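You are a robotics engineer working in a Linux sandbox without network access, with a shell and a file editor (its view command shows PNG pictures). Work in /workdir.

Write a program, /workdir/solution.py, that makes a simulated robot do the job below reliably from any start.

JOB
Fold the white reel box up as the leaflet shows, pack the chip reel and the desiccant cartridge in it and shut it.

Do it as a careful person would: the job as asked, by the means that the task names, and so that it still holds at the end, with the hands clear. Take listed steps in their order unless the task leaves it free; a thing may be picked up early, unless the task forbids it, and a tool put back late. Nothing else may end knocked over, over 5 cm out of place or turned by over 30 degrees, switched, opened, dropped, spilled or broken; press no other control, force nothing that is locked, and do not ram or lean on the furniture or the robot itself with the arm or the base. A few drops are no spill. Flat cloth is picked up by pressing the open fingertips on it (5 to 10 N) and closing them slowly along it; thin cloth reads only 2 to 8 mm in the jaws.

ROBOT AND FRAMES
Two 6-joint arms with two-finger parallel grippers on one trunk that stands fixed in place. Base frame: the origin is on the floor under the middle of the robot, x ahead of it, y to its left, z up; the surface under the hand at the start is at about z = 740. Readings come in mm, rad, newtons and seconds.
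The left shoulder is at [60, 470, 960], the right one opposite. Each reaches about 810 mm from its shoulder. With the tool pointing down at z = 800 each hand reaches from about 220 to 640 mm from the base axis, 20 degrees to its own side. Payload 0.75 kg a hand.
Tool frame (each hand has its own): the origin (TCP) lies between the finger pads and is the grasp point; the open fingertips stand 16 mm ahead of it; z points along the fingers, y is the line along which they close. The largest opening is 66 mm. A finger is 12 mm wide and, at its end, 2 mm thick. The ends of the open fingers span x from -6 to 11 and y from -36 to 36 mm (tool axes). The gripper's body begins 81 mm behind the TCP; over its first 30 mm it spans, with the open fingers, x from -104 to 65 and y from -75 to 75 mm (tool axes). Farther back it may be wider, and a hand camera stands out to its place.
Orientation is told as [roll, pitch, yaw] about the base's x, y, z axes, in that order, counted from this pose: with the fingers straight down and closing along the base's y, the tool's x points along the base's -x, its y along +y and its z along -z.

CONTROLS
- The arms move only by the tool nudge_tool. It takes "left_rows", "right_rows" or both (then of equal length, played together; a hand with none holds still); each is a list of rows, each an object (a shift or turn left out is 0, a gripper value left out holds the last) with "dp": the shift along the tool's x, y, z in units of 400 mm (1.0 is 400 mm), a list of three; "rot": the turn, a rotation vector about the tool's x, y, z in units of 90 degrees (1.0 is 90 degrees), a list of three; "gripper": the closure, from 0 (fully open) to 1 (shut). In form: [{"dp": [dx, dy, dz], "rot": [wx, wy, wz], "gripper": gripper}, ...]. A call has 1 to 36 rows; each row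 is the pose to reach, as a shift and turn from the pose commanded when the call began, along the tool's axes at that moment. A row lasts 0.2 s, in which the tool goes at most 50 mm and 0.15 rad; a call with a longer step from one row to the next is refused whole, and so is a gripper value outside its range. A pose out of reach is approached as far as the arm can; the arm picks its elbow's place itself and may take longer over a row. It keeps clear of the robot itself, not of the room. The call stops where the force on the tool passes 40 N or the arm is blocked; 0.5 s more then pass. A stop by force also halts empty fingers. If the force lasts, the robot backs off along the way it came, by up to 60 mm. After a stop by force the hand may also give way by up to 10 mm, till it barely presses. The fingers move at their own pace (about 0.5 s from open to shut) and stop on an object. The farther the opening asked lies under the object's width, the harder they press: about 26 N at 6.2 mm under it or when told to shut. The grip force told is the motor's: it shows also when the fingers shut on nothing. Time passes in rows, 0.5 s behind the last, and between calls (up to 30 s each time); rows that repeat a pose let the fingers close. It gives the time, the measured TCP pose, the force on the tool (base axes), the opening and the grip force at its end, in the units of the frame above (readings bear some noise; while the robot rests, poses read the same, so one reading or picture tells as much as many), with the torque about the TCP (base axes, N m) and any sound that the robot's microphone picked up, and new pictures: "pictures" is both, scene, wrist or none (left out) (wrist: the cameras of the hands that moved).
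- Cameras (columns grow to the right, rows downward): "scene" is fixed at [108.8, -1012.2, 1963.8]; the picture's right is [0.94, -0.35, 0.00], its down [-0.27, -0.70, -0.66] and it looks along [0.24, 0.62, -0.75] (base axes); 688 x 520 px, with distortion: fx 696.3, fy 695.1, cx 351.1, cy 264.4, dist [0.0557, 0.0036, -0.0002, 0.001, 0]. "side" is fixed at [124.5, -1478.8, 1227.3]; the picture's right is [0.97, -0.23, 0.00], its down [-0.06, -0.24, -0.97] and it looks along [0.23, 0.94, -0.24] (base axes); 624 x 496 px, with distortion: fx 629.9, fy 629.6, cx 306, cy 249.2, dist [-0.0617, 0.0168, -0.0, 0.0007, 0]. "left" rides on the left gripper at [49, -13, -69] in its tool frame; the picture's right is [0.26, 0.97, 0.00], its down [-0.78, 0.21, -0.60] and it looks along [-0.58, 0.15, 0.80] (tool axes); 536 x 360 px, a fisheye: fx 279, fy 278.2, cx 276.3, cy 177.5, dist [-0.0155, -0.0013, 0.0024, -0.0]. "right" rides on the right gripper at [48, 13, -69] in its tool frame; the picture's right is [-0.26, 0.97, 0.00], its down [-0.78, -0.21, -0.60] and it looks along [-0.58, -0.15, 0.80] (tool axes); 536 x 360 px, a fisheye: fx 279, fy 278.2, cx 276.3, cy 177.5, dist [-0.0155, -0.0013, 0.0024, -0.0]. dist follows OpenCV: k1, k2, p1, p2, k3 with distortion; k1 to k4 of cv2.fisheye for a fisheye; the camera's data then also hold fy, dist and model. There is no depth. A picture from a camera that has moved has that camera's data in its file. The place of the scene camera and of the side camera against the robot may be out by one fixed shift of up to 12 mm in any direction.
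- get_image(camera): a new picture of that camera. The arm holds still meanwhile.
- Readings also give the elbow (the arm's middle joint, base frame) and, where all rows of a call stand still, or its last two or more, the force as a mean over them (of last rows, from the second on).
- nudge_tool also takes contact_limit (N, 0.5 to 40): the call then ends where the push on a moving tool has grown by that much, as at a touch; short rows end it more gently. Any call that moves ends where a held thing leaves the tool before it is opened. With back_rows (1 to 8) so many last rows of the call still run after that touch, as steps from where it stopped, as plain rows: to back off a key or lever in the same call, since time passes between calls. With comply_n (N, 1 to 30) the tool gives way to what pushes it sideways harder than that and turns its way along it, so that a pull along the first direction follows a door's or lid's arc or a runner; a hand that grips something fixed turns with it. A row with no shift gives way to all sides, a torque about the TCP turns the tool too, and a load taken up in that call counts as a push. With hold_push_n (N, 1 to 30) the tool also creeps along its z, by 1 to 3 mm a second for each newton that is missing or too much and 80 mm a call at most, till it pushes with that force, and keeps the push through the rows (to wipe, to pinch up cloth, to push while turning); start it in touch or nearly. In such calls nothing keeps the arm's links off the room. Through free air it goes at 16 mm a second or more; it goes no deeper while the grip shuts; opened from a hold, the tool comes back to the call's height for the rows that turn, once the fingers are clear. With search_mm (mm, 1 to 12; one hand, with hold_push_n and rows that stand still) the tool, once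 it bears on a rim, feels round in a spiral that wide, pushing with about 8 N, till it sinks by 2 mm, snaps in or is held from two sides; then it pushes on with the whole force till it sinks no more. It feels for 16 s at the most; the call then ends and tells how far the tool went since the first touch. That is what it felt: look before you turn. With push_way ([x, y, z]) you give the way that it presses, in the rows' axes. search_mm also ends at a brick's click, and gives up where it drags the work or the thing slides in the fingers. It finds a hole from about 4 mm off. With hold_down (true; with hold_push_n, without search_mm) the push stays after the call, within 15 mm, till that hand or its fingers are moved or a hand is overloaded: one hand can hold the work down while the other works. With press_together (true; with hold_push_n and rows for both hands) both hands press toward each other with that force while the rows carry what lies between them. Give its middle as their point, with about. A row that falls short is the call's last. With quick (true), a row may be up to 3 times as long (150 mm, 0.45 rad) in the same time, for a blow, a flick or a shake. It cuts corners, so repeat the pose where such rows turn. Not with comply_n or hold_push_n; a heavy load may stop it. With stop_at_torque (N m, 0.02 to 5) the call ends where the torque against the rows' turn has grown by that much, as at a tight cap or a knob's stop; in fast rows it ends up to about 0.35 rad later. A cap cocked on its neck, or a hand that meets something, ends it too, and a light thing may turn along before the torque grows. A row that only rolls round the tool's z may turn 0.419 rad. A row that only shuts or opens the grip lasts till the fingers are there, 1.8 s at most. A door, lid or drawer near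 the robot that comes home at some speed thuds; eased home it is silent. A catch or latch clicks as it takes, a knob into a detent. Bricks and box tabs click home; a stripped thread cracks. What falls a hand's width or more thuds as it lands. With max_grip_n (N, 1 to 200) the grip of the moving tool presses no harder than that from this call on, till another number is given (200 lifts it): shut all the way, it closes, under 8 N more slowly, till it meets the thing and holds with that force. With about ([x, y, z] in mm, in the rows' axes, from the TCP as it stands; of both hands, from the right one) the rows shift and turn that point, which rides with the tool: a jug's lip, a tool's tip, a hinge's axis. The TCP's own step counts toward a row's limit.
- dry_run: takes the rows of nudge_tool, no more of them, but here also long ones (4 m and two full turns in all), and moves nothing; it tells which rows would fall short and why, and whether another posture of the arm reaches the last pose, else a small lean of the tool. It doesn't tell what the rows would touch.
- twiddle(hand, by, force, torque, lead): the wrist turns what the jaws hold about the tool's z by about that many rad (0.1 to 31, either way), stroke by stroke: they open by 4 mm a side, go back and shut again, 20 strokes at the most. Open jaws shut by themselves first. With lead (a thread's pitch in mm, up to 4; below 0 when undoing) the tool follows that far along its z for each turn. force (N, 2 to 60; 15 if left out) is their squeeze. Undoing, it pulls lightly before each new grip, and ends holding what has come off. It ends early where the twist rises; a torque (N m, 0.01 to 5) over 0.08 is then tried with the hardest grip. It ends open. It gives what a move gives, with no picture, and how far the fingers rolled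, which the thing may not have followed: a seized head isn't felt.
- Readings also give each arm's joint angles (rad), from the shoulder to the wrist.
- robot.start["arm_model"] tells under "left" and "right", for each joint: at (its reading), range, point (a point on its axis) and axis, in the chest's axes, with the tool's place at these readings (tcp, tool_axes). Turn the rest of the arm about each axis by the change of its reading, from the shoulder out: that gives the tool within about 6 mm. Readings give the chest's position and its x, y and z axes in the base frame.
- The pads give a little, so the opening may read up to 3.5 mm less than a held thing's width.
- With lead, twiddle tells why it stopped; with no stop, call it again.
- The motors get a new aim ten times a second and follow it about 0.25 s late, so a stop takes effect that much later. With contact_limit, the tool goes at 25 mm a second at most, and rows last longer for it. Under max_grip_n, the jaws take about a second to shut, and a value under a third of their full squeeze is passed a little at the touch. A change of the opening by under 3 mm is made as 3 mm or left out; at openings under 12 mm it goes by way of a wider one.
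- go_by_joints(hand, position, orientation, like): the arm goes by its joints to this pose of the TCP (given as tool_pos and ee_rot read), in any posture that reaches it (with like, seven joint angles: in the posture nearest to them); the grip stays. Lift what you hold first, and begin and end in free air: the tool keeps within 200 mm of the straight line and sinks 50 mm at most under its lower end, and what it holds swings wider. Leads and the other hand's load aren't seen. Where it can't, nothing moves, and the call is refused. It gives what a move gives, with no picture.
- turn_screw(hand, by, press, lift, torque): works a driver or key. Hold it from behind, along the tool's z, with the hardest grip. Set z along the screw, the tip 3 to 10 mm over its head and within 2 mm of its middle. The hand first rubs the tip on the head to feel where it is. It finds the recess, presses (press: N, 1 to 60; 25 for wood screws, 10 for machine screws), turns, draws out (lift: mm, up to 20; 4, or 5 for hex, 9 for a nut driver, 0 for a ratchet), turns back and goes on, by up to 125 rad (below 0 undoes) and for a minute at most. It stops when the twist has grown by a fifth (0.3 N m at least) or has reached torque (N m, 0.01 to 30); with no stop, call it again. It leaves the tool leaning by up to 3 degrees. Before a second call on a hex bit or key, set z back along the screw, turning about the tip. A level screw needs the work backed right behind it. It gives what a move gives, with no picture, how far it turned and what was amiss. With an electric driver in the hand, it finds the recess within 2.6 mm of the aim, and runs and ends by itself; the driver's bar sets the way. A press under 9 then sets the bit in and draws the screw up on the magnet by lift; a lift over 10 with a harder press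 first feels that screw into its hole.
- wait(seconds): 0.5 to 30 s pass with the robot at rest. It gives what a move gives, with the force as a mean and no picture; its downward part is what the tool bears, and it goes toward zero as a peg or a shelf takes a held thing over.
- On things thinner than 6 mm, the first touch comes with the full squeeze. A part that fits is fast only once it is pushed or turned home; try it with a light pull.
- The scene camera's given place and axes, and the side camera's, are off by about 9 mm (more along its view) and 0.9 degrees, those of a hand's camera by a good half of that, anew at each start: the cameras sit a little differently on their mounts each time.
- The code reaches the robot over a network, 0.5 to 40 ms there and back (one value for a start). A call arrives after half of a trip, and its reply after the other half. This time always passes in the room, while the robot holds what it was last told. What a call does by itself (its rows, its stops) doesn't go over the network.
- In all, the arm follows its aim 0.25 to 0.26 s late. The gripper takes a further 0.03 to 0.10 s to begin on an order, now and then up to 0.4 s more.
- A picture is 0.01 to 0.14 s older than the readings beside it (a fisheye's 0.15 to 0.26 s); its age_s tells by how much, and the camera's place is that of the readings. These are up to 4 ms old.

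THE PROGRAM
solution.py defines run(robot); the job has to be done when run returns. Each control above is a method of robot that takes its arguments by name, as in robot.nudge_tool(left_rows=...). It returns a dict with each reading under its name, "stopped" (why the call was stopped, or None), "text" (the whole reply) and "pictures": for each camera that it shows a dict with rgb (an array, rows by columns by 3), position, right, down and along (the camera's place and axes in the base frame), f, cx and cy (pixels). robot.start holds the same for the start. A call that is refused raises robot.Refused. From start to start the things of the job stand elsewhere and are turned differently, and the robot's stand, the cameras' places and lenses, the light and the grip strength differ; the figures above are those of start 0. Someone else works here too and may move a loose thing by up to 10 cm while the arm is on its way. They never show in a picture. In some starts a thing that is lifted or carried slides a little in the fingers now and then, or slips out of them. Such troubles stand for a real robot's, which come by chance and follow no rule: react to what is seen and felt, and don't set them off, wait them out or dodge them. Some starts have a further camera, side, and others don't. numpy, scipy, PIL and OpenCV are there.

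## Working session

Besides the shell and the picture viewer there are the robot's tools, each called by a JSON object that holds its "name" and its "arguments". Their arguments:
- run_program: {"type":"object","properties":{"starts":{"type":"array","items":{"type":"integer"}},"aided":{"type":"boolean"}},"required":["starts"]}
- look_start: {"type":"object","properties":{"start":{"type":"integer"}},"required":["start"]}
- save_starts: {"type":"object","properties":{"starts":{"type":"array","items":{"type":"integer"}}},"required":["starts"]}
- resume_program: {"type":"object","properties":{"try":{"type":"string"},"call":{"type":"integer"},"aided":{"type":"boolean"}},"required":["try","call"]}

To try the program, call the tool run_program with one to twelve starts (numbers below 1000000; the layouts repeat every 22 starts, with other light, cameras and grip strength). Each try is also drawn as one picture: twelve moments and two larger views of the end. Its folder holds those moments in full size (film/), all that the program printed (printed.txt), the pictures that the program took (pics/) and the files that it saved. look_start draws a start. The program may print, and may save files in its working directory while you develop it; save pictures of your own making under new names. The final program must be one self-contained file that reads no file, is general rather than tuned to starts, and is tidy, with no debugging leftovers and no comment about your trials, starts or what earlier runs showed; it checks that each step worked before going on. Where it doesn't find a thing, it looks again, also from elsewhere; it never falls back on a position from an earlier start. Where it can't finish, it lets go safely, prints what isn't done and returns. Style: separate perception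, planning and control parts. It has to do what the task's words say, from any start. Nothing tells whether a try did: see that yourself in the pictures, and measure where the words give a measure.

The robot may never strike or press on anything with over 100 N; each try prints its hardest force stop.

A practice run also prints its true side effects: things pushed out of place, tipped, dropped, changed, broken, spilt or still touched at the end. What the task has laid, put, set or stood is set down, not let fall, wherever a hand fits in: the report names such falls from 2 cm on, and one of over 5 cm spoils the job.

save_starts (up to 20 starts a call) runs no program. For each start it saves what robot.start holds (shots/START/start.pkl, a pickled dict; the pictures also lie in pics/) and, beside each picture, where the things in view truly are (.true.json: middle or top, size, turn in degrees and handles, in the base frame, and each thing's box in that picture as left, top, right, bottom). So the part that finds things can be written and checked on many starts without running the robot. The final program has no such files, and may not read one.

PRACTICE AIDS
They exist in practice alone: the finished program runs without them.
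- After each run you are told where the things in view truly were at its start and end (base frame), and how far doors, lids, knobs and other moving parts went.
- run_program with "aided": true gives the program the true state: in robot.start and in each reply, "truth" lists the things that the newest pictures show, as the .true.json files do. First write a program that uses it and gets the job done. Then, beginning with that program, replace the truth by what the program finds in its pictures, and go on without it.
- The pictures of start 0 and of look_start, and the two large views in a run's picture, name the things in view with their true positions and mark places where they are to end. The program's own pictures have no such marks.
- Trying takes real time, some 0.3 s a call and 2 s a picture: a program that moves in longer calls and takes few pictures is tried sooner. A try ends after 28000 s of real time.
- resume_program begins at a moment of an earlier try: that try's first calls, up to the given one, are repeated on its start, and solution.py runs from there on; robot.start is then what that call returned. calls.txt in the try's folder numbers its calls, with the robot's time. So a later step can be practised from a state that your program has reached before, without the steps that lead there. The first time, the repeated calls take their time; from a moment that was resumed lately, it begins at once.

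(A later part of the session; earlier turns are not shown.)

```bash
cd /workdir && cat src/e_plan3.py
```

```text
# ======================================================================================================
# Planning: the steps, and the ways to do each
# ======================================================================================================

FINGER_CHOICES, SWINGS = (1, -1), (0, -12, 12, -24, 24)
WALLS = ('side+', 'side-', 'front')
NOTCHES = np.array(_symmetric([(113.5, -179.5), (108.5, 378), (131, 176)]))
EYE, GAZE = vec(49, 0, -69), unit(vec(-.35, 0, .94))

# Sites (x, y, degrees) around which both arms reach the tray, the lid, or a box that is nearly shut
TRAY_HOME, LID_HOME, SHUT_HOME = (410, -10, -12), (405, -130, -4), (400, -10, 0)


@dataclass
class Way:
    """One way to do a step: its path for a box, how much it is liked, where (u, v) the other hand may pin the box,
    and where the hand needs the table under it."""
    path: partial
    liking: float = 0.
    pins: list = ()
    feet: list = ()

    def outline(self, box):
        """A few poses that stand for the whole path."""
        return stacked([aim for stage in self.path(box) for aim in stage[::-3][::-1]])

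    def __getitem__(self, key):
        return self.path.keywords[key]


@dataclass
class Step:
    """The ways to do a step and the panels that they touch. The other hand either takes one of the helpers' ways,
    or pins the box with some force (u, v, z) and opening. Sweep gives the blocks that the card moves through."""
    ways: list
    touches: tuple
    home: tuple = TRAY_HOME
    pin_force: tuple = (0, 0, -15)
    pin_gap: float = OPEN
    helpers: list = ()
    sweep: partial = None
    hands: tuple = HANDS


def sign_of(name):
    return -1 if name.endswith('-') else 1


def roll_step(name):
    """Give the front a first bend by lifting its edge, or a side by lifting the blank at the opposite edge."""
    if name == 'front':
        return front_step(partial(roll_path, name=name, along=0, span=FRONT_EDGE - WALL_V, top=53, push=3.5), -2)
    s = sign_of(name)
    path = partial(roll_path, name=sided('side', -s), span=2 * SIDE_U + WALL, top=34, push=6.5)
    ways = [Way(partial(path, along=along, finger=finger, swing=swing), -abs(swing) / 100,
                [(s * 137, np.clip(along + shift, -70, 70)) for shift in (0, -40, 40)], [(-s * 166, along)])
            for along, finger, swing in product((-85, -40, 0, 40, 85), FINGER_CHOICES, SWINGS)]
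    return Step(ways, (sided('side', -s),), pin_force=(-3.5 * s, 0, -15), sweep=partial(tipped_blocks, pinned=name, degrees=36))


def tilt_step(name):
    """Give a panel a first bend, by tipping the box about its crease."""
    s, kind = sign_of(name), name.rstrip('+-')
    walls, alongs, pins, top, share, gap, home = {
        'side': ([sided('side', -s)], (-70, 0, 70), [(s * 137, v) for v in (0, -60, 60)], 45, 1, OPEN, TRAY_HOME),
        'front': (['side+', 'side-'], (20, 60, 85), [(u, -142) for u in (0, -50, 50)], 42, 1, 20, TRAY_HOME),
        'wing': ([sided('side', -s)], (-20, 60), [(s * 128, v) for v in (270, 240, 310)], 45, 1, 30, LID_HOME),
        'flap': (['front'], (-50, 0, 50), [(u, 402) for u in (0, -50, 50)], 45, .5, 30, LID_HOME)}[kind]
    ways = [Way(partial(tilt_path, name=wall, along=along, finger=finger, swing=swing, pinned=name, top=top, share=share), -abs(swing) / 200, pins)
            for wall, along, finger, swing in product(walls, alongs, FINGER_CHOICES, (0, -15, 15, -30, 30, -42, 42))]
    return Step(ways, tuple(walls), home, (0, 0, -8), gap, sweep=partial(tipped_blocks, pinned=name, degrees=top))


def fold_step(name, final):
    s, kind = sign_of(name), name.rstrip('+-')
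    places = {'side': [(v, [(-s * u, np.clip(v, -65, 65)) for u in (20, 60)]) for v in (-85, -40, 0, 40, 85)],
              'wing': [(v, [(-s * u, max(v - back, 200)) for back in (0, 50) for u in (0, 50)]) for v in (230, 280, 330)],
              'flap': [(u, [(u, v) for v in (280, 250, 225)]) for u in (-55, 0, 55)]}[kind]
    ways = [Way(partial(fold_path, name=name, along=along, finger=finger, swing=swing, final=final, lean=lean),
                -abs(swing) / 100 + (lean - 14) / 40, pins)
            for (along, pins), finger, swing, lean in product(places, FINGER_CHOICES, SWINGS, (8, 14))]
    return Step(ways, (name,), TRAY_HOME if kind == 'side' else LID_HOME, (*3 * vec(*PANELS[name][2]), -14))


def ear_step(name, final):
    ways = [Way(partial(ear_path, name=name, heading=heading, lean=lean, finger=finger, final=final), -lean / 50,
                [(0, -PANELS[name][2][1] * v) for v in (20, 55)])
            for (heading, lean), finger in product([(0, 0), *product(range(0, 360, 45), (10, 20))], FINGER_CHOICES)]
    return Step(ways, (PANELS[name][0],), pin_force=(0, 0, -10))


def front_step(path, brace):
    ways = [Way(partial(path, finger=finger, swing=swing), -abs(swing) / 100, [(u, v) for v in (40, 10) for u in (0, -40, 40)])
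            for finger, swing in product(FINGER_CHOICES, SWINGS)]
    return Step(ways, ('front', 'front ear+', 'front ear-'), pin_force=(0, brace, -15))


def seat_step():
    return Step([Way(partial(seat_path, finger=finger, lean=lean), -abs(lean) / 30) for finger, lean in product(FINGER_CHOICES, (0, -6, 6))], WALLS)


def raise_step():
    ways = [Way(partial(raise_path, along=along, finger=finger, swing=swing), -abs(swing) / 150, [(along, v) for v in (-40, -65)])
            for along, finger, swing in product((-40, 0, 40), FINGER_CHOICES, SWINGS)]
    return Step(ways, ('back',), LID_HOME, (0, 0, -9), sweep=lambda box: lid_blocks(box, (25, 5), (55, 10), (90, 0), (90, 26)))


def lay_step(name, hand):
    if name == 'reel':
        ways = [Way(partial(lay_reel_path, heading=heading, finger=finger)) for heading, finger in product((45, 135), FINGER_CHOICES)]
    else:
        ways = [Way(partial(lay_cartridge_path, heading=heading, finger=finger, lean=lean), -abs(lean) / 100)
                for heading, finger, lean in product(range(0, 180, 30), FINGER_CHOICES, (0, -15, 15))]
    return Step(ways, WALLS, SHUT_HOME, hands=(hand,))


def nudge_step(heading, off, goal):
    return Step([Way(partial(nudge_reel_path, heading=heading, finger=finger, off=off, goal=goal)) for finger in FINGER_CHOICES], WALLS, SHUT_HOME)


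def shut_step():
    return Step([Way(partial(flap_path, lean=lean), -abs(lean - 26) / 60) for lean in (18, 26, 36)], tuple(HINGES), SHUT_HOME,
                helpers=[Way(partial(shut_path, finger=finger, swing=swing), -abs(swing) / 100) for finger, swing in product(FINGER_CHOICES, SWINGS)],
                sweep=lambda box: lid_blocks(box, (60, 10), (90, 20), (90, 50)))


def carry_step(walls, site):
    return Step([Way(partial(carry_path, name=wall, along=along, finger=finger, swing=swing, site=site), -abs(swing) / 200 - abs(along) / 400)
                 for wall, along, finger, swing in product(walls, (-60, 0, 60), FINGER_CHOICES, (0, -20, 20, -40, 40))], walls)


# ======================================================================================================
# Planning: which hand does a step and how, what the other hand does, and where the box has to stand
# ======================================================================================================

@dataclass
class Plan:
    """The helper gives the other hand's path for a box."""
    ease: float = -np.inf
    hand: str = None
    way: Way = None
    helper: partial = None


def thing_blocks(name, site):
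    """The room that a thing takes up."""
    R = about_z(site[2])
    holder = [((0, 0, TABLE), R, (62, 35, 42))]
    parts = {'reel': [((0, 0, REEL_HEIGHT + 20), R, (90, 10, 70)), *holder], 'holder': holder,
             'cartridge': [((0, 0, TABLE), R, CARTRIDGE * vec(1, 1, 2))],
             'leaflet': [((0, 0, 872), R @ turn(EY, -54), (166, 212, 5)), ((60, 0, TABLE), R, (140, 225, 20))]}
    return [Block(placed(vec(*centre)[None], site)[0], axes, vec(*half)) for centre, axes, half in parts[name]]


def home_site(box, home):
    """A home, mirrored for a box that has its lid to the right."""
    x, y, yaw = home[0], home[1] * np.sign(np.cos(box.yaw)), np.radians(home[2] if np.cos(box.yaw) > 0 else 180 - home[2])
    return vec(x, y, box.yaw + wrap(yaw - box.yaw))


def edge_points(box):
    table = EDGE_TABLE[::4]
    return box.place(np.c_[table[:, :2], np.zeros(len(table))], table[:, 4].astype(int))


def rest_aim(hand):
    side = np.sign(SHOULDER[hand][1])
    return Aim(vec(390, side * 370, 1060), attitude(-side * 75, 24))


def survey_aims(hand):
    side = np.sign(SHOULDER[hand][1])
    return [Aim(vec(x, side * y, 1075), attitude(side * heading, 0)) for x, y, heading in ((410, 340, 60), (340, 190, -15), (390, 170, -95))]


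class Attitudes:
    """Attitudes of a hand, by heading (away from its shoulder), lean and roll, and how much each is liked."""

    def __init__(self, headings, leans):
        angles = grid(headings, leans, (0, 270, 90))
        self.R = np.array([attitude(*row) for row in angles])
        self.liking = -abs(angles[:, 0]) / 500 - abs(angles[:, 1] - 15) / 200 - angles[:, 2] % 180 / 250


REACHING, SLIDING = Attitudes((-75, 75, 25), (6, 46, 10)), Attitudes((-180, 150, 30), (6, 16, 10))


class Stances:
    """Attitudes for one hand at some points of the table; those at the first points are liked more."""

    def __init__(self, hand, points, attitudes=REACHING):
        outward = np.arctan2(*(points - SHOULDER[hand]).T[1::-1])
        self.R = (about_z(outward)[:, None] @ attitudes.R).reshape(-1, 3, 3)
        self.index = np.repeat(np.arange(len(points)), len(attitudes.R))
        self.points, self.liking = points[self.index], np.tile(attitudes.liking, len(points)) - .07 * self.index

    def presses(self, gap, shifts):
        """For each attitude, the poses that press at some shifts from its point."""
        tips, gaps = pressing_tip(self.R, gap)
        p = (self.points - np.einsum('nij,nj->ni', self.R, tips))[:, None] + shifts
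        return p, np.broadcast_to(self.R[:, None], (*p.shape, 3)), np.broadcast_to(gaps[:, None], p.shape[:2])


class Planner:
    """Knows the things on the table (name: site) and its near edge, and chooses among the ways to do a step."""
    FAIR, GOOD = .2, .5

    def __init__(self, estimate):
        self.estimate, self.things, self.edge = estimate, {}, vec(300, 0)

    def blocks(self, but=None):
        return [block for name, site in self.things.items() if name != but for block in thing_blocks(name, site)]

    def room(self, hand, box, touches=(), but=None):
        return Room(self.estimate.kinematics(hand), self.blocks(but), raised_blocks(box, touches))

    def support(self, points):
        """How far points lie within the table's edge."""
        return points[..., 0] - self.edge[0] - self.edge[1] * points[..., 1]

    def space(self, points):
        """How far sets of points keep from the robot's platform and the things."""
        return np.min([block.distance(points).min(-1) for block in (PLATFORM, *self.blocks())], 0)

    def plan(self, box, step):
        return self._plan(box, step, self._outlines(box, step.ways))

    @staticmethod
    def _outlines(box, ways):
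        p, R, gap = map(np.array, zip(*(way.outline(box) for way in ways)))
        return box.local(p), box.R.T @ R, gap

    def _plan(self, box, step, outlines, least=-.3):
        swept = step.sweep(box) if step.sweep else []
        limit = min((self.space(np.vstack([block.points() for block in swept])) - 3) / 15, 1) if swept else 1
        if limit < least:
            return Plan()
        p, R, gap = outlines[0] @ box.R.T + box.origin, box.R @ outlines[1], outlines[2]
        rooms = {hand: self.room(hand, box, step.touches) for hand in step.hands}
        rated = [(ease, hand, i) for hand in step.hands for i, ease in enumerate(np.minimum(rooms[hand].ease_of(p, R, gap), limit))
                 if ease > least and all(self.support(box.at(*foot)) > 0 for foot in step.ways[i].feet)]
        best, merit, known = Plan(), -np.inf, {}
        for ease, hand, i in sorted(rated, key=lambda r: -r[0] - step.ways[r[2]].liking)[:25]:
            way, helper = step.ways[i], None
            if ease + way.liking > merit and (way.pins or step.helpers):
                arm = rooms[hand].swept(p[i], R[i], gap[i])
                helper_ease, helper = self._helper(other(hand), box, step, arm) if step.helpers else \
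                    self._pin(other(hand), box, step, way.pins, swept, arm, known)
                ease = min(ease, helper_ease)
            if ease + way.liking > merit and ease > least:
                best, merit = Plan(ease, hand, way, helper), ease + way.liking
        return best

    def _helper(self, hand, box, step, arm):
        room = self.room(hand, box, step.touches).beside(arm)
        eases = room.ease_of(*map(np.array, zip(*(way.outline(box) for way in step.helpers))))
        best = np.argmax(eases + [way.liking for way in step.helpers])
        return eases[best], step.helpers[best].path

    def _pin(self, hand, box, step, spots, swept, arm, known):
        """The most comfortable way to press on one of some spots beside the other arm, and its ease."""
        key = hand, tuple(spots)
        if key not in known:
            room, stances = self.room(hand, box), Stances(hand, np.array([box.at(*spot, CARD) for spot in spots]))
            room.blocks += swept
            poses = stances.presses(step.pin_gap, np.outer((35, 0), EZ))
            known[key] = room, stances, poses, np.where(self.support(stances.points) > 0, room.ease_of(*poses), -np.inf)
        room, stances, poses, alone = known[key]
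        chosen = np.argsort(-alone - stances.liking)[:60]
        eases = np.minimum(alone[chosen], room.beside(arm).ease_of(*(part[chosen, 1:] for part in poses)))
        best = np.argmax(eases + stances.liking[chosen])
        return 1.5 * eases[best], partial(pin_path, spot=spots[stances.index[chosen[best]]], R=stances.R[chosen[best]],
                                          force=step.pin_force, gap=step.pin_gap)

    def free_sites(self, box, home):
        """Sites to which the box can slide straight from here, the nearest to a home first."""
        home = home_site(box, home)
        sites = home + grid((-72, 108, 18), (-225, 225, 25), (-.5, .875, .125)) * vec(1, 1, np.sign(np.cos(box.yaw)))
        apart = lambda site: np.linalg.norm((sites - site) * vec(1.6, 1, 250), axis=1)
        sites = sites[np.argsort(apart(home) + .4 * apart(box.site))]
        rim = edge_points(box.placed(0, 0, 0))
        now = self.space(placed(rim, box.site))
        for site in sites[self.support(sites) > 75]:
            if self.space(placed(rim, site)) > 18 and self.space(placed(rim, np.linspace(box.site, site, 8))).min() > min(now - 1, 12):
                yield site

    def site_for(self, box, step):
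        """A site where the step is easier than here, if there is one."""
        outlines = self._outlines(box, step.ways)
        best, ease = None, max(self._plan(box, step, outlines).ease + .1, -.1)
        for tried, site in enumerate(islice(self.free_sites(box, step.home), 500)):
            if ease > self.GOOD - tried / 1000:
                break
            plan = self._plan(box.placed(*site), step, outlines, ease)
            if plan.way:
                best, ease = site, plan.ease
        return best

    def drag(self, box, site):
        """Paths on which the fingertips, in opposite notches of the blank, slide it to another site; and their ease."""
        tracks = np.array([[box.placed(*between).at(*notch) for between in np.linspace(box.site, site, 5)] for notch in NOTCHES])
        ways, options = unit(np.gradient(tracks, axis=1) + 2 * EZ) * vec(1, 1, 0), {}
        for hand in HANDS:
            room, stances = self.room(hand, box), Stances(hand, tracks[:, 2], SLIDING)
            p, R, gap = stances.presses(0, (tracks - tracks[:, 2:3])[stances.index])
            digging = Posture(hand, room.kinematics.joints(p, R)[0]).digging(tracks[stances.index], ways[stances.index]).max(1)
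            eases = np.minimum(room.ease_of(p, R, gap), (.62 - digging) * 2).reshape(len(tracks), -1)
            eases = np.minimum(eases + SLIDING.liking / 4, self.support(tracks).min(1)[:, None] / 15 - .5)
            options[hand] = [(row.max(), drag_path(track, R[row.argmax()]))
                             for row, track, R in zip(eases, tracks, stances.R.reshape(len(tracks), -1, 3, 3))]
        pairs = [(min(options['left'][i][0], options['right'][j][0]), options['left'][i][1], options['right'][j][1])
                 for i, j in np.argwhere((NOTCHES[:, None] * NOTCHES < 0).all(2))]
        for ease, left, right in sorted(pairs, key=lambda pair: -pair[0])[:30]:
            if all(self.room('left', box).beside(self.room('right', box).swept(*stacked([b]))).ease([a]) > min(ease, .3) - .01 for a, b in zip(left, right)):
                return ease, {'left': left, 'right': right}
        return -np.inf, None

    def take(self, box, name):
        """The best way to take a thing; its path is made from the thing's site."""
        ways = [Way(partial(take_reel_path, slant=slant, finger=finger), -abs(slant) / 100)
                for slant, finger in product((0, -15, 15, -30, 30), FINGER_CHOICES)] if name == 'reel' else \
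            [Way(partial(take_cartridge_path, finger=finger, lean=lean), -abs(lean) / 100) for finger, lean in product(FINGER_CHOICES, (0, -15, 15))]
        outlines = [np.array(part) for part in zip(*(way.outline(self.things[name]) for way in ways))]
        plans = [Plan(ease, hand, way) for hand in HANDS for way, ease in zip(ways, self.room(hand, box, but=name).ease_of(*outlines))]
        return max(plans, key=lambda plan: plan.ease + plan.way.liking)

    def parking(self, box, is_bare):
        """A site for the cartridge out of the blank's way, unless it is there already."""
        needed = np.vstack([edge_points(box.placed(*between)) for turned in (-.15, .25)
                            for between in np.linspace(box.site, home_site(box, TRAY_HOME) + turned * EZ, 4)])
        now = self.things['cartridge']
        sites = np.vstack([now, grid((300, 620, 20), (-660, 660, 20), (0, 0, 1))])
        room = np.linalg.norm(sites[:, None, :2] - needed[:, :2], axis=2).min(1)
        around = placed(np.array([(x, y, TABLE) for x, y in ring(55) + ring(20, count=4)]), sites)
        clear = np.min([block.distance(around).min(1) for block in self.blocks('cartridge')], 0) > 70
        near = np.linalg.norm((sites - SHOULDER[self.take(box, 'cartridge').hand])[:, :2], axis=1) < 540
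        merit = np.where(is_bare(around).all(1) & clear & near, np.minimum(room, 150) - np.linalg.norm((sites - now)[:, :2], axis=1) / 20, 0)
        return sites[np.argmax(merit)] if room[0] < 60 and merit.max() > room[0] + 15 else None

    def set_down(self, box, hand, site):
        paths = [put_cartridge_path(vec(*site[:2], TABLE), about_z(site[2]), finger, 0) for finger in FINGER_CHOICES]
        return max(paths, key=lambda path: self.room(hand, box).ease(sum(path, [])))

    def order_of_sides(self, box):
        """The far side first, unless the near one is much easier to begin with."""
        far, near = WALLS[:2] if np.cos(box.yaw) > 0 else WALLS[1::-1]

        def best_ease(step):
            site = None if self.plan(box, step).ease > self.FAIR else self.site_for(box, step)
            return self.plan(box if site is None else box.placed(*site), step).ease

        ease = best_ease(roll_step(far))
        return (far, near) if ease > .1 or ease > best_ease(roll_step(near)) - .1 else (near, far)

    def _gazes(self, box, hand, point, distance):
        """Aims at which a hand's camera sees a point clear of the fingers, their lines of sight, and their ease."""
        tip, R = EYE + distance * GAZE, Stances(hand, point[None]).R
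        return [Aim(point, axes, tip) for axes in R], R @ GAZE, self.room(hand, box).ease_of((point - R @ tip)[:, None], R[:, None], OPEN)

    def viewpoints(self, box, name):
        """For each hand, the better one first, the aim from which it sees best how far a panel is folded."""
        point, motion = box.at(*np.mean(PANELS[name][3], 0), 0, name), box.frames[name][0][:, 2] * (name != 'base')
        options = []
        for hand in HANDS:
            aims, sight, ease = self._gazes(box, hand, point, 250)
            merit = 2 * np.minimum(ease, .5) + np.minimum(np.linalg.norm(np.cross(sight, motion), axis=1), .8) - .3 * sight[:, 2] + REACHING.liking / 10
            options.append((merit.max(), hand, aims[merit.argmax()]))
        return [(hand, aim) for merit, hand, aim in sorted(options, key=lambda option: -option[0]) if merit > .8]

    def close_looks(self, box, hand):
        """Aims from which a hand sees the blank in postures that differ much."""
        options = []
        for u, v in product((-90, 90), (-110, 110, 260)):
            aims, _, ease = self._gazes(box, hand, box.at(u, v), 200)
            options += [aim for aim, easy in zip(aims, ease > .6) if easy]
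        joints = self.estimate.kinematics(hand).joints(*stacked(options)[:2])[0] * vec(2, 2, 2, 1, 2, .5)
        chosen = [np.argmin(np.linalg.norm(joints - joints.mean(0), axis=1))]
        for _ in range(3):
            chosen.append(np.argmax(np.linalg.norm(joints[:, None] - joints[chosen], axis=2).min(1)))
        return [options[i] for i in sorted(chosen, key=lambda i: joints[i, 5])]
```

```bash
cd /workdir && cat src/f_control.py && cat dev/whole.py dev/mk dev/t1.py dev/slow.py dev/ed.py dev/lg.py
```

```text
# ======================================================================================================
# Control: soft joints with friction, driven through nudge_tool
# ======================================================================================================

def sag_and_slack(q):
    """How far gravity and friction keep each joint from its command."""
    upper, fore = np.sin(q[1] + ELBOW_OFFSET), np.sin(q[1] + q[2])
    return (vec(0, .0035 + .017 * upper + .006 * fore, .001 + .007 * fore, 0, .001, 0),
            vec(.0022, .0075 + .0105 * max(upper, 0), .0068, .001, .0038, .0005))


class Stopped(Failure):
    """The robot ended a move early."""


class Arm:
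    """What one arm was last told, and which way the friction in each of its joints stands."""

    def __init__(self, hand):
        self.hand, self.gap, self.rub, self.bias = hand, OPEN, np.zeros(6), np.zeros(6)
        self.aim = self.q = self.command = None
        self.adrift = False

    def lead(self, q, force=np.zeros(3), tip=np.zeros(3)):
        """The joint command that brings the arm to q and lets it push there."""
        posture, (sag, slack) = Posture(self.hand, q), sag_and_slack(q)
        self.rub, self.q = np.clip(self.rub + (q - self.q) / .002, -1, 1), q
        push = posture.jacobian(posture.p + posture.R @ tip) @ force / STIFFNESS
        return np.clip(q - sag + slack * self.rub + push + self.bias, LOWEST - .08, HIGHEST)


class Rig:
    """Moves the hands to poses in the frame of the estimate, and takes pictures."""

    def __init__(self, robot, estimate):
        self.robot, self.estimate, self.reading = robot, estimate, robot.start
        self.arms, self.mounts, self.clicks = {hand: Arm(hand) for hand in HANDS}, {}, 0
        for hand in HANDS:
            self._resume(hand)

    def read_pose(self, hand):
        return vec(*self.reading[hand + '_tool_pos']), Rotation.from_euler('xyz', self.reading[hand + '_ee_rot']).as_matrix() @ HAND_DOWN

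    def joints(self, hand):
        return inverse(hand, *self.read_pose(hand))[0]

    def width(self, hand):
        return self.reading[hand + '_gripper_width']

    def aim(self, hand):
        return self.arms[hand].aim

    def actual(self, hand):
        """The last aim, moved to where the hand has got to."""
        aim, (p, R) = self.aim(hand), self.estimate.kinematics(hand).pose(self.joints(hand))
        return aim.but(point=p + R @ aim.tip, R=R)

    def _resume(self, hand):
        """Take the present pose as the commanded one, as the robot does after a stop."""
        arm = self.arms[hand]
        arm.q = arm.command = self.joints(hand)
        arm.bias, arm.adrift = np.zeros(6), True
        arm.aim = Aim(*self.estimate.kinematics(hand).pose(arm.q), np.zeros(3), arm.gap).by(arm.aim.tip if arm.aim else fingertip())

    def synchronise(self, hand, rise=0.):
        """Command a pose outright, so that later rows count from a known one."""
        arm, (p, R) = self.arms[hand], self.read_pose(hand)
        arm.q = self.joints(hand)
        arm.command = arm.lead(inverse(hand, p + rise * EZ, R)[0])
        self._command(hand)
        arm.aim = Aim(*self.estimate.kinematics(hand).pose(arm.q), np.zeros(3), arm.gap).by(arm.aim.tip)

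    def _command(self, hand):
        goal = Posture(hand, self.arms[hand].command)
        angles = Rotation.from_matrix(goal.R @ HAND_DOWN).as_euler('xyz')
        self.reading = self.robot.go_by_joints(hand=hand, position=goal.p.tolist(), orientation=angles.tolist(),
                                               like=list(self.reading[hand + '_joint angles']))
        self.arms[hand].adrift = False

    def move(self, hand, *aims, **options):
        self.move_both({hand: aims}, **options)

    def move_both(self, paths, **options):
        commands = {}
        for hand, aims in paths.items():
            arm, kinematics, rows = self.arms[hand], self.estimate.kinematics(hand), rows_between(self.aim(hand), aims)
            joints, margins = kinematics.joints(*stacked(rows)[:2])
            if margins.min() < -.06 or abs(np.diff([arm.q, *joints], axis=0)).max() > 1.2:
                raise Unreachable(f'the {hand} hand cannot reach')
            commands[hand] = list(zip(joints, rows))
        for hand, aims in paths.items():
            arm = self.arms[hand]
            commands[hand] = [(arm.lead(q, row.force, row.tip), row.gap) for q, row in commands[hand]]
            arm.aim = aims[-1].but()
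        self._play(commands, options)

    def push(self, hand, force, way):
        """Push from where the hand has got to, with the joints ready to move along a way."""
        arm, aim = self.arms[hand], self.actual(hand)
        arm.q, arm.aim = self.estimate.kinematics(hand).joints(aim.tcp - 3 * way, aim.R)[0], aim
        self.move(hand, aim.but(force=force))

    def insist(self, hand, gain=1.):
        """Add what each joint lags behind to the commands that follow, until the hand lets up."""
        arm = self.arms[hand]
        arm.bias = arm.bias + gain * np.clip(arm.q - self.joints(hand), -.035, .035)

    def let_up(self, hand):
        self.arms[hand].bias = np.zeros(6)

    def wait(self, seconds):
        self.reading = self.robot.wait(seconds=seconds)

    def lag(self, hand):
        return self.aim(hand).point - self.actual(hand).point

    def travel(self, hand, postures, goal):
        """Follow joint angles through free air to an aim."""
        arm = self.arms[hand]
        self.let_up(hand)
        commands = [(arm.lead(q), goal.gap) for q in postures + postures[-1:] * goal.hold]
        arm.aim = goal.free()
        if commands:
            self._play({hand: commands}, {})
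        if arm.adrift or np.linalg.norm(self.lag(hand)) > 8:
            with suppress(self.robot.Refused):
                self._command(hand)

    def _play(self, commands, options):
        steps = {hand: [] for hand in commands}
        last = {hand: self.arms[hand].command for hand in commands}
        for i in range(max(len(rows) for rows in commands.values())):
            wanted = {hand: rows[min(i, len(rows) - 1)] for hand, rows in commands.items()}
            ends = [(Posture(hand, last[hand]), Posture(hand, q)) for hand, (q, _) in wanted.items()]
            parts = 1 + int(max(max(np.linalg.norm(a.p - b.p) / 46, np.linalg.norm(rotvec(a.R.T @ b.R)) / .14) for a, b in ends))
            for hand, (q, gap) in wanted.items():
                steps[hand] += [(between, gap) for between in np.linspace(last[hand], q, parts + 1)[1:]]
                last[hand] = q
        for first in range(0, len(steps[hand]), 36):
            rows = {hand + '_rows': self._rows(self.arms[hand], part[first:first + 36]) for hand, part in steps.items()}
            self.reading = self.robot.nudge_tool(**rows, **options)
            self.clicks += self.reading['text'].count('click')
            stop, short = self.reading['stopped'], 'out of reach' in self.reading['text']
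            if stop and 'held thing' in stop:
                row = re.search(r'row (\d+)', stop)
                return self._play_on(steps, first + (int(row[1]) if row else 36), options)
            if stop or short:
                for hand in HANDS:
                    self._resume(hand)
                raise Stopped(stop or 'a pose was out of reach')

    def _play_on(self, steps, done, options):
        """The robot also stops where card merely slides out from between the fingers: play the remaining rows."""
        rest = {hand: rows[min(done, len(rows)) - 1:] for hand, rows in steps.items()}
        for hand in sorted(HANDS, key=steps.__contains__):
            if hand in steps:
                self.arms[hand].command, self.arms[hand].gap = steps[hand][max(len(steps[hand]) - len(rest[hand]) - 1, 0)]
            try:
                self._command(hand)
            except self.robot.Refused:
                self.arms[hand].command, self.arms[hand].adrift = self.joints(hand), True
        self._play(rest, options)

    @staticmethod
    def _rows(arm, steps):
        origin, rows = Posture(arm.hand, arm.command), []
        for q, gap in steps:
            posture = Posture(arm.hand, q)
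            rows.append({'dp': ((posture.p - origin.p) @ origin.R / 400).tolist(),
                         'rot': (rotvec(origin.R.T @ posture.R) / (np.pi / 2)).tolist()})
            if abs(gap - arm.gap) >= 3 or gap != arm.gap and gap in (0, OPEN):
                rows[-1]['gripper'], arm.gap = float(np.clip(1 - gap / OPEN, 0, 1)), gap
            arm.command = q
        return rows

    def balls(self, hand):
        return arm_balls(self.estimate.kinematics(hand), self.joints(hand), self.aim(hand).gap)

    def shot(self, source):
        """A new picture, once the arms have come to rest."""
        self.wait(.5)
        camera = Camera(self.robot.get_image(camera=source)['pictures'][source])
        if source not in HANDS:
            shot = Shot(source, camera)
            for hand in HANDS:
                shot.tones.hide(self.estimate.camera(shot)[0], *self.balls(hand))
            return shot
        p, R = self.read_pose(source)
        mount, share = self.mounts.get(source, (None, 0))
        if share < .93 and self.width(source) > OPEN - 1:
            fitted = fit_mount(camera.moved(R.T, -R.T @ p), self.width(source))
            mount, share = self.mounts[source] = fitted if fitted[1] >= share else (mount, share)
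        camera.p, camera.R = mount.p, mount.R
        return Shot(source, camera, self.joints(source))


import time
OUT=[]; WATCH=[]; SYNC=globals().get('SYNC',True)
def log(*a):
    print(*a,*OUT,file=open('log.txt','a')); OUT.clear()
def aided(): return '' in DEV['robot'].T and not DEV.get('fake')
def place_err(job):
    if not aided(): return ''
    t=true_box(); e=job.box; return 'E(%.0f,%.0f,%.1f)'%(*(e.origin-t.origin)[:2],np.degrees(wrap(e.yaw-t.yaw)))
def angles(job,names):
    r=DEV['robot']; return ' '.join('%s=%.0f~%.0f/%s%s'%(n,job.angle(n),job.estimate.angle_spread(n),r.T[TN[n]]['now'] if TN[n] in r.T else '','' if TN[n] in r.new else '?') for n in names)
def wrapped(cls,name):
    def deco(f):
        old=getattr(cls,name); setattr(cls,name,lambda s,*a,**k:f(old,s,*a,**k))
    return deco
@wrapped(Count,'note')
def _(old,s,r):
    t=r.get('text','') if hasattr(r,'get') else ''
    for m in re.findall(r'click|thud|crack|out of reach|held thing',t): OUT.append('<%s>'%m)
    if hasattr(r,'get') and r.get('stopped') and 'held' not in r['stopped']: OUT.append('<STOP %s>'%r['stopped'][:50])
    return old(s,r)
@wrapped(Estimate,'update')
def _(old,s,shot,*a,**k):
    f=old(s,shot,*a,**k)
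    if s is DEV['job'].estimate and shot is not None: OUT.append('%s%d:%s'%(shot.source[0],len(DEV['shots'])-1,'%.2f'%f.share() if f else 'X'))
    return f
@wrapped(Worker,'begin')
def _(old,s,step,*a,**k):
    p,st=old(s,step,*a,**k); OUT.append('{%.2f %s %s %s}'%(p.ease,p.hand[0],''.join('%s%s'%(k[0],v) for k,v in p.way.path.keywords.items() if k in('along','finger','swing','lean','heading')),place_err(s))); return p,st
def skill(name):
    @wrapped(Worker,name)
    def _(old,s,*a,**k):
        r=DEV['robot']; top=not DEV.get('depth'); DEV['depth']=DEV.get('depth',0)+1
        if OUT: log('  ')
        if top and name!='lay': mark(str(r.n),s)
        head='#%d t%.0f %s %s'%(r.n,s.rig.reading['clock'],name,' '.join(str(x) if not isinstance(x,float) else '%.0f'%x for x in a if isinstance(x,(str,int,float))))
        if name in('carry','drag'): head+=' to %.0f %.0f %.0f'%(*a[-1][:2],np.degrees(a[-1][2]))
        try: return old(s,*a,**k)
        except Exception as e: OUT.append('!!%s'%e); raise
        finally: DEV['depth']-=1; log(head)
for n in 'carry drag roll tilt fold turn_ear curl tuck raise_lid take lay nudge_reel close_lid'.split(): skill(n)
@wrapped(Observer,'inspect')
def _(old,s,*names,**k):
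    try: return old(s,*names,**k)
    finally:
        line='   => '+angles(s,names)+' '+place_err(s)+say()
        if aided():
            t=true_box(); r=DEV['robot']
            for n in HINGES:
                d=abs(t.angles[n]-s.angle(n))
                if TN[n] in r.new and d>(4 if n in names else 6):
                    line+=' OFF %s %.0f/%.0f'%(n,s.angle(n),t.angles[n])
                    if SYNC: s.estimate.expect_angle(n,t.angles[n],2)
            if SYNC and (np.linalg.norm(t.origin-s.box.origin)>15 or abs(wrap(t.yaw-s.box.yaw))>.06): line+=' OFF place'; s.estimate.expect_place(*t.origin[:2],s.box.yaw+wrap(t.yaw-s.box.yaw),4,.02)
        log(line)
@wrapped(Observer,'get_bearings')
def _(old,s):
    v=old(s); T=DEV['robot'].T; log('bearings',place_err(s),say(),'edge',s.planner.edge*vec(1,100))
    for n,k in(('reel','chip reel'),('cartridge','desiccant cartridge'),('leaflet','box leaflet')):
        log('  ',n,s.things[n]*vec(1,1,57.3),*((T[k]['centre'],T[k]['yaw']) if k in T else ()))
    return v
_fs=fit_site
def fit_site(v,sh,site,sp):
    r=_fs(v,sh,site,sp)
    if len(v)<3: OUT.append('fit(%.0f,%.0f,%.0f q%.2f)'%(*(r[0]-site)*vec(1,1,57),r[1].max()))
    return r
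@wrapped(Observer,'seen_in_box')
def _(old,s,shape,sp):
    r=old(s,shape,sp); T=DEV['robot'].T; k='chip reel' if shape.tone=='reel' else 'desiccant cartridge'
    log('   => in box',r,*((true_box().local(vec(*T[k]['centre'])).round(),) if aided() else ())); return r
def steps_of(job):
    return list(job.steps().values())
def trial(robot,job):
    job=DEV['job']=job or Job(robot); t=time.process_time()
    try:
        for DEV['step'],step in list(enumerate(steps_of(job)))[DEV.get('step',0):globals().get('LAST',99)]: step()
    finally: log('END #%d t%.0f cpu%.0f'%(robot.n,job.rig.reading['clock'],time.process_time()-t),angles(job,HINGES)); print('step',DEV['step'])
#!/bin/bash
# usage: mk TRIAL [RUN MARK] : builds solution.py from src + shim + trial
cd /workdir; : > /tmp/state.py
if [ -n "$2" ]; then python3 -c "
import pickle,base64
m=pickle.load(open('runs/$2/marks.pkl','rb'))['$3']; print('STATE=%r'%base64.b64encode(pickle.dumps(m)).decode(),file=open('/tmp/state.py','w')); print('call',m['n'])"; fi
cat src/[a-y]_*.py dev/shim.py /tmp/state.py $(for f in $1; do echo dev/$f.py; done) > solution.py; python3 -m py_compile solution.py
SLOW=('roll_path',)
def trial(robot,job):
    DEV['job']=job; job.roll('front')
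# logs the true angles after each aim of the working hand
SHOW=globals().get('SHOW',('front','top','inner'))
def peek(job,tag=''):
    r=DEV['robot']; r.get_image(camera='scene')
    if any(TN[n] not in r.new for n in SHOW): r.get_image(camera=DEV.get('hand','right'))
    h=DEV.get('hand','right'); rd=job.rig.reading
    print(tag,' '.join('%.0f%s'%(r.T[TN[n]]['now'],'') for n in SHOW),'at',job.box.local(job.rig.actual(h).point)[1:].round(),'lag',(job.rig.lag(h)@job.box.R).round(),'w%.0f'%job.rig.width(h),'F',np.round(rd[h+'_ft_force']),np.round(rd[other(h)+'_ft_force']),'c%d'%job.rig.clicks,file=open('peek.txt','a'))
@wrapped(Rig,'move')
def _(old,s,hand,*aims,**k):
    if not DEV.get('slow') or hand!=DEV['hand']: return old(s,hand,*aims,**k)
    for i,a in enumerate(aims): old(s,hand,a,**k); peek(DEV['job'],str(i))
@wrapped(Worker,'begin')
def _(old,s,step,*a,**k):
    DEV['slow']=False; p,st=old(s,step,*a,**k); DEV['slow']=p.way.path.func.__name__ in SLOW; DEV['hand']=p.hand; return p,st
class Done(Exception): pass
@wrapped(Worker,'end')
def _(old,s,plan):
    was=DEV.get('slow'); DEV['slow']=False; old(s,plan)
    if was: peek(s,'end'); raise Done()
def edit(f,*pairs):
    p='/workdir/'+f; s=open(p).read()
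    for a,b in zip(pairs[::2],pairs[1::2]):
        if isinstance(a,tuple):
            i=s.index(a[0]); j=s.index(a[1],i+1); s=s[:i]+b+s[j:]
        else:
            assert s.count(a)==1,(s.count(a),a); s=s.replace(a,b)
    open(p,'w').write(s)
# usage: lg.py RUN_startN [from to] : compact log
import sys,re,glob,numpy as np
for d in sorted(glob.glob('/workdir/runs/'+sys.argv[1])):
    print('=====',d.split('/')[-1]); t=open(d+'/log.txt').read(); lo,hi=(int(sys.argv[2]),int(sys.argv[3])) if len(sys.argv)>3 else (0,9999)
    if len(sys.argv)<5: t=re.sub(r' ?[lrs]\d+:(0\.[789]\d|1\.00)','',t)
    E=np.array([[float(v) for v in m] for m in re.findall(r'E\((\S+?),(\S+?),(\S+?)\)',t)] or [[0,0,0]]); g=np.median(E,0); print('gauge',g)
    t=re.sub(r' ?E\((\S+?),(\S+?),(\S+?)\)',lambda m:(lambda d:' E(%.0f,%.0f,%.0f)'%tuple(d) if (abs(d)>[2,2,1]).any() else '')(np.array([float(v) for v in m.groups()])-g),t); t=re.sub(r'\[\d+ -?\d+ y-?\d+ \]','',t); t=re.sub(r' s\d+:0\.\d\d','',t)
    t=re.sub(r'\n +=>',' =>',t); t=re.sub(r'\n +\n','\n',t); t=re.sub(r' t\d+ ',' ',t); t=re.sub(r'~[012]/','/',t)
    t=t.replace('back ear','bE').replace('front ear','fE').replace('turn_ear','ear').replace('<held thing>','<h>'); t=re.sub(r'(\d)\.\d\b',r'\1',t)
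    for l in t.splitlines():
        m=re.match(r'#(\d+)',l)
        if l.startswith('END'): print(l[:24])
        elif (lo<=int(m[1])<=hi if m else lo==0): print(re.sub(r'(\S+)( .*=> )\1=',r'\1\2',l))
```

```bash
cd /workdir && sed -n 1,200p src/a_geom.py
```

```text
"""Fold the reel box, pack the chip reel and the desiccant cartridge, and shut it.

Lengths are in mm and forces in N; angles are in rad, except hinge angles and hand attitudes (degrees).
The box frame has its origin on the table under the middle of the base, u across the box and v toward the lid.
"""
import copy
import re
from contextlib import suppress
from dataclasses import dataclass, field, replace
from functools import partial
from itertools import islice, product

import cv2
import numpy as np
from scipy.spatial.transform import Rotation

# ======================================================================================================
# Geometry
# ======================================================================================================

TABLE = 740.
EX, EY, EZ = np.eye(3)
HAND_DOWN = np.diag([-1., 1., -1.])


class Failure(Exception):
    """A step could not be done."""


class Unreachable(Failure):
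    """A pose is out of reach or too near to something."""


def vec(*values):
    return np.array(values, float)


def unit(v):
    v = np.asarray(v, float)
    return v / (np.linalg.norm(v, axis=-1, keepdims=True) + 1e-12)


def rot(v):
    return cv2.Rodrigues(np.asarray(v, float))[0]


def rotvec(R):
    return Rotation.from_matrix(R).as_rotvec()


def turn(axis, degrees):
    return rot(np.asarray(axis, float) * np.radians(degrees))


def polar(radius, degrees):
    return radius * np.cos(np.radians(degrees)), radius * np.sin(np.radians(degrees))


def wrap(angle):
    return (angle + np.pi) % (2 * np.pi) - np.pi


def twist(axis, point):
    """Angular and linear velocity of a unit turn about an axis through a point."""
    return np.r_[axis, np.cross(point, axis)]


def slide(axis):
    return np.r_[0., 0., 0., axis]


def hand_axes(along, closing):
    """Tool axes with the fingers pointing along one direction and closing as nearly as may be along another."""
    z = unit(along)
    y = unit(closing - z * (z @ closing))
    return np.stack([np.cross(y, z), y, z], 1)


def inside(outline, points):
    a = np.asarray(outline, float)
    b = np.roll(a, -1, 0)
    x, y = points[..., 0, None], points[..., 1, None]
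    crossing = a[:, 0] + (y - a[:, 1]) * (b[:, 0] - a[:, 0]) / (b[:, 1] - a[:, 1] + 1e-9)
    return (((a[:, 1] > y) != (b[:, 1] > y)) & (x < crossing)).sum(-1) % 2 == 1


# ======================================================================================================
# Models: the arms
# ======================================================================================================

HANDS = ('left', 'right')
SHOULDER = {'left': vec(60, 470, 960), 'right': vec(60, -470, 960)}
UPPER_ARM, FOREARM, WRIST, ELBOW_OFFSET = 305.94, 300., 199.75, 0.1974
STIFFNESS = vec(95, 265, 227, 35, 37, 20) * 1000
LOWEST, HIGHEST = vec(-3, -1.5, .42, -3.04, .2, -3.04), vec(3, 1.21, 2.9, 3.04, 2.18, 3.04)
OPEN = 66.
TIP_X, TIP_Z, TIP_HALF_WIDTH = 3.5, 16., 5.2


def other(hand):
    return HANDS[hand == 'left']


def fingertip(finger=0, gap=OPEN, corner=0):
    """The end of a finger (-1 or 1 along the tool's y; 0 for shut jaws) in tool axes."""
    return vec(TIP_X + corner * TIP_HALF_WIDTH, finger * gap / 2, TIP_Z)


def _about(i, j, angle):
    R = np.zeros(np.shape(angle) + (3, 3))
    R[..., i, i] = R[..., j, j] = np.cos(angle)
    R[..., j, i], R[..., i, j], R[..., 3 - i - j, 3 - i - j] = np.sin(angle), -np.sin(angle), 1
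    return R


about_y, about_z = partial(_about, 2, 0), partial(_about, 0, 1)


class Posture:
    """Forward kinematics of one or many sets of joints: waist, shoulder, elbow, forearm roll, wrist pitch and roll."""

    def __init__(self, hand, q):
        q = np.moveaxis(q, -1, 0)
        self.waist = about_z(q[0])
        self.forearm = self.waist @ about_y(q[1] + q[2])
        self.rolled = self.forearm @ about_z(q[3])
        self.R = self.rolled @ about_y(q[4]) @ about_z(q[5])
        self.shoulder = SHOULDER[hand]
        self.elbow = self.shoulder + UPPER_ARM * (self.waist @ about_y(q[1] + ELBOW_OFFSET))[..., 2]
        self.wrist = self.elbow + FOREARM * self.forearm[..., 2]
        self.p = self.wrist + WRIST * self.R[..., 2]

    def joint_lines(self):
        """The axis of each joint, and a point on it."""
        axes = EZ, self.waist[..., 1], self.waist[..., 1], self.forearm[..., 2], self.rolled[..., 1], self.R[..., 2]
        origins = self.shoulder, self.shoulder, self.elbow, self.wrist, self.wrist, self.wrist
        return [np.stack(np.broadcast_arrays(*part), -2) for part in (axes, origins)]

    def jacobian(self, point):
        """Velocity of a point of the hand for each joint."""
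        axes, origins = self.joint_lines()
        return np.cross(axes, point[..., None, :] - origins)

    def digging(self, point, way):
        """How much harder a point presses on the table for each newton of friction as it slides along a way."""
        J = self.jacobian(point)
        yielding = np.einsum('...j,...ji->...i', J[..., 2] / STIFFNESS, J)
        return (yielding * way).sum(-1) / yielding[..., 2]


def joint_margin(q):
    return np.minimum(q - LOWEST, HIGHEST - q).min(-1)


def inverse(hand, p, R):
    """Joint angles for poses of the TCP, and their margin to the limits (negative: out of reach)."""
    x, y, z = np.moveaxis(p - WRIST * R[..., 2] - SHOULDER[hand], -1, 0)
    cosine = (x * x + y * y + z * z - UPPER_ARM ** 2 - FOREARM ** 2) / (2 * UPPER_ARM * FOREARM)
    waist, bend = np.arctan2(y, x), np.arccos(np.clip(cosine, -1, 1))
    upper = np.arctan2(np.hypot(x, y), z) - np.arctan2(FOREARM * np.sin(bend), UPPER_ARM + FOREARM * np.cos(bend))
    M = np.swapaxes(about_z(waist) @ about_y(upper + bend), -1, -2) @ R
    q = np.stack([waist, upper - ELBOW_OFFSET, bend + ELBOW_OFFSET, np.arctan2(M[..., 1, 2], M[..., 0, 2]),
                  np.arccos(np.clip(M[..., 2, 2], -1, 1)), np.arctan2(M[..., 2, 1], -M[..., 2, 0])], -1)
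    return q, joint_margin(q) - 3 * np.maximum(cosine - 1, 0)


class Kinematics:
    """An arm with its errors: six joint offsets, a shift of its foot and two tilts of it."""
    USUAL = vec(0, 0, 0, 0, 0, 0, 0, 0, 4.5, 0, 0)
    SPREAD = vec(.015, .02, .02, .035, .025, .035, 3, 3, 3, .005, .005)

    def __init__(self, hand, errors):
        self.hand, self.offsets = hand, errors[:6]
        self.tilt = rot([errors[9], errors[10], 0])
        self.shift = SHOULDER[hand] - self.tilt @ SHOULDER[hand] + errors[6:9]

    def pose(self, q):
        posture = Posture(self.hand, q + self.offsets)
        return posture.p @ self.tilt.T + self.shift, self.tilt @ posture.R

    def joints(self, p, R):
        q, margin = inverse(self.hand, (p - self.shift) @ self.tilt, self.tilt.T @ R)
        return q - self.offsets, np.where(margin < -.2, margin, joint_margin(q - self.offsets))

    def twists(self, q):
        """How each error moves the hand."""
        posture = Posture(self.hand, q + self.offsets)
        return np.array([twist(a, o) for a, o in zip(*posture.joint_lines())]
                        + [slide(a) for a in np.eye(3)] + [twist(a, posture.shoulder) for a in (EX, EY)])


# ======================================================================================================
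# Models: the box
# ======================================================================================================

CARD = 3.
INNER_FACE, FRONT_EDGE = 103.6, 221.
SIDE_U, EAR_V, WALL_V, WALL, LID_V, FLAP_V, WING_U = 106.5, 108.2, 111.6, 51.6, 162.5, 375.6, 102.
```

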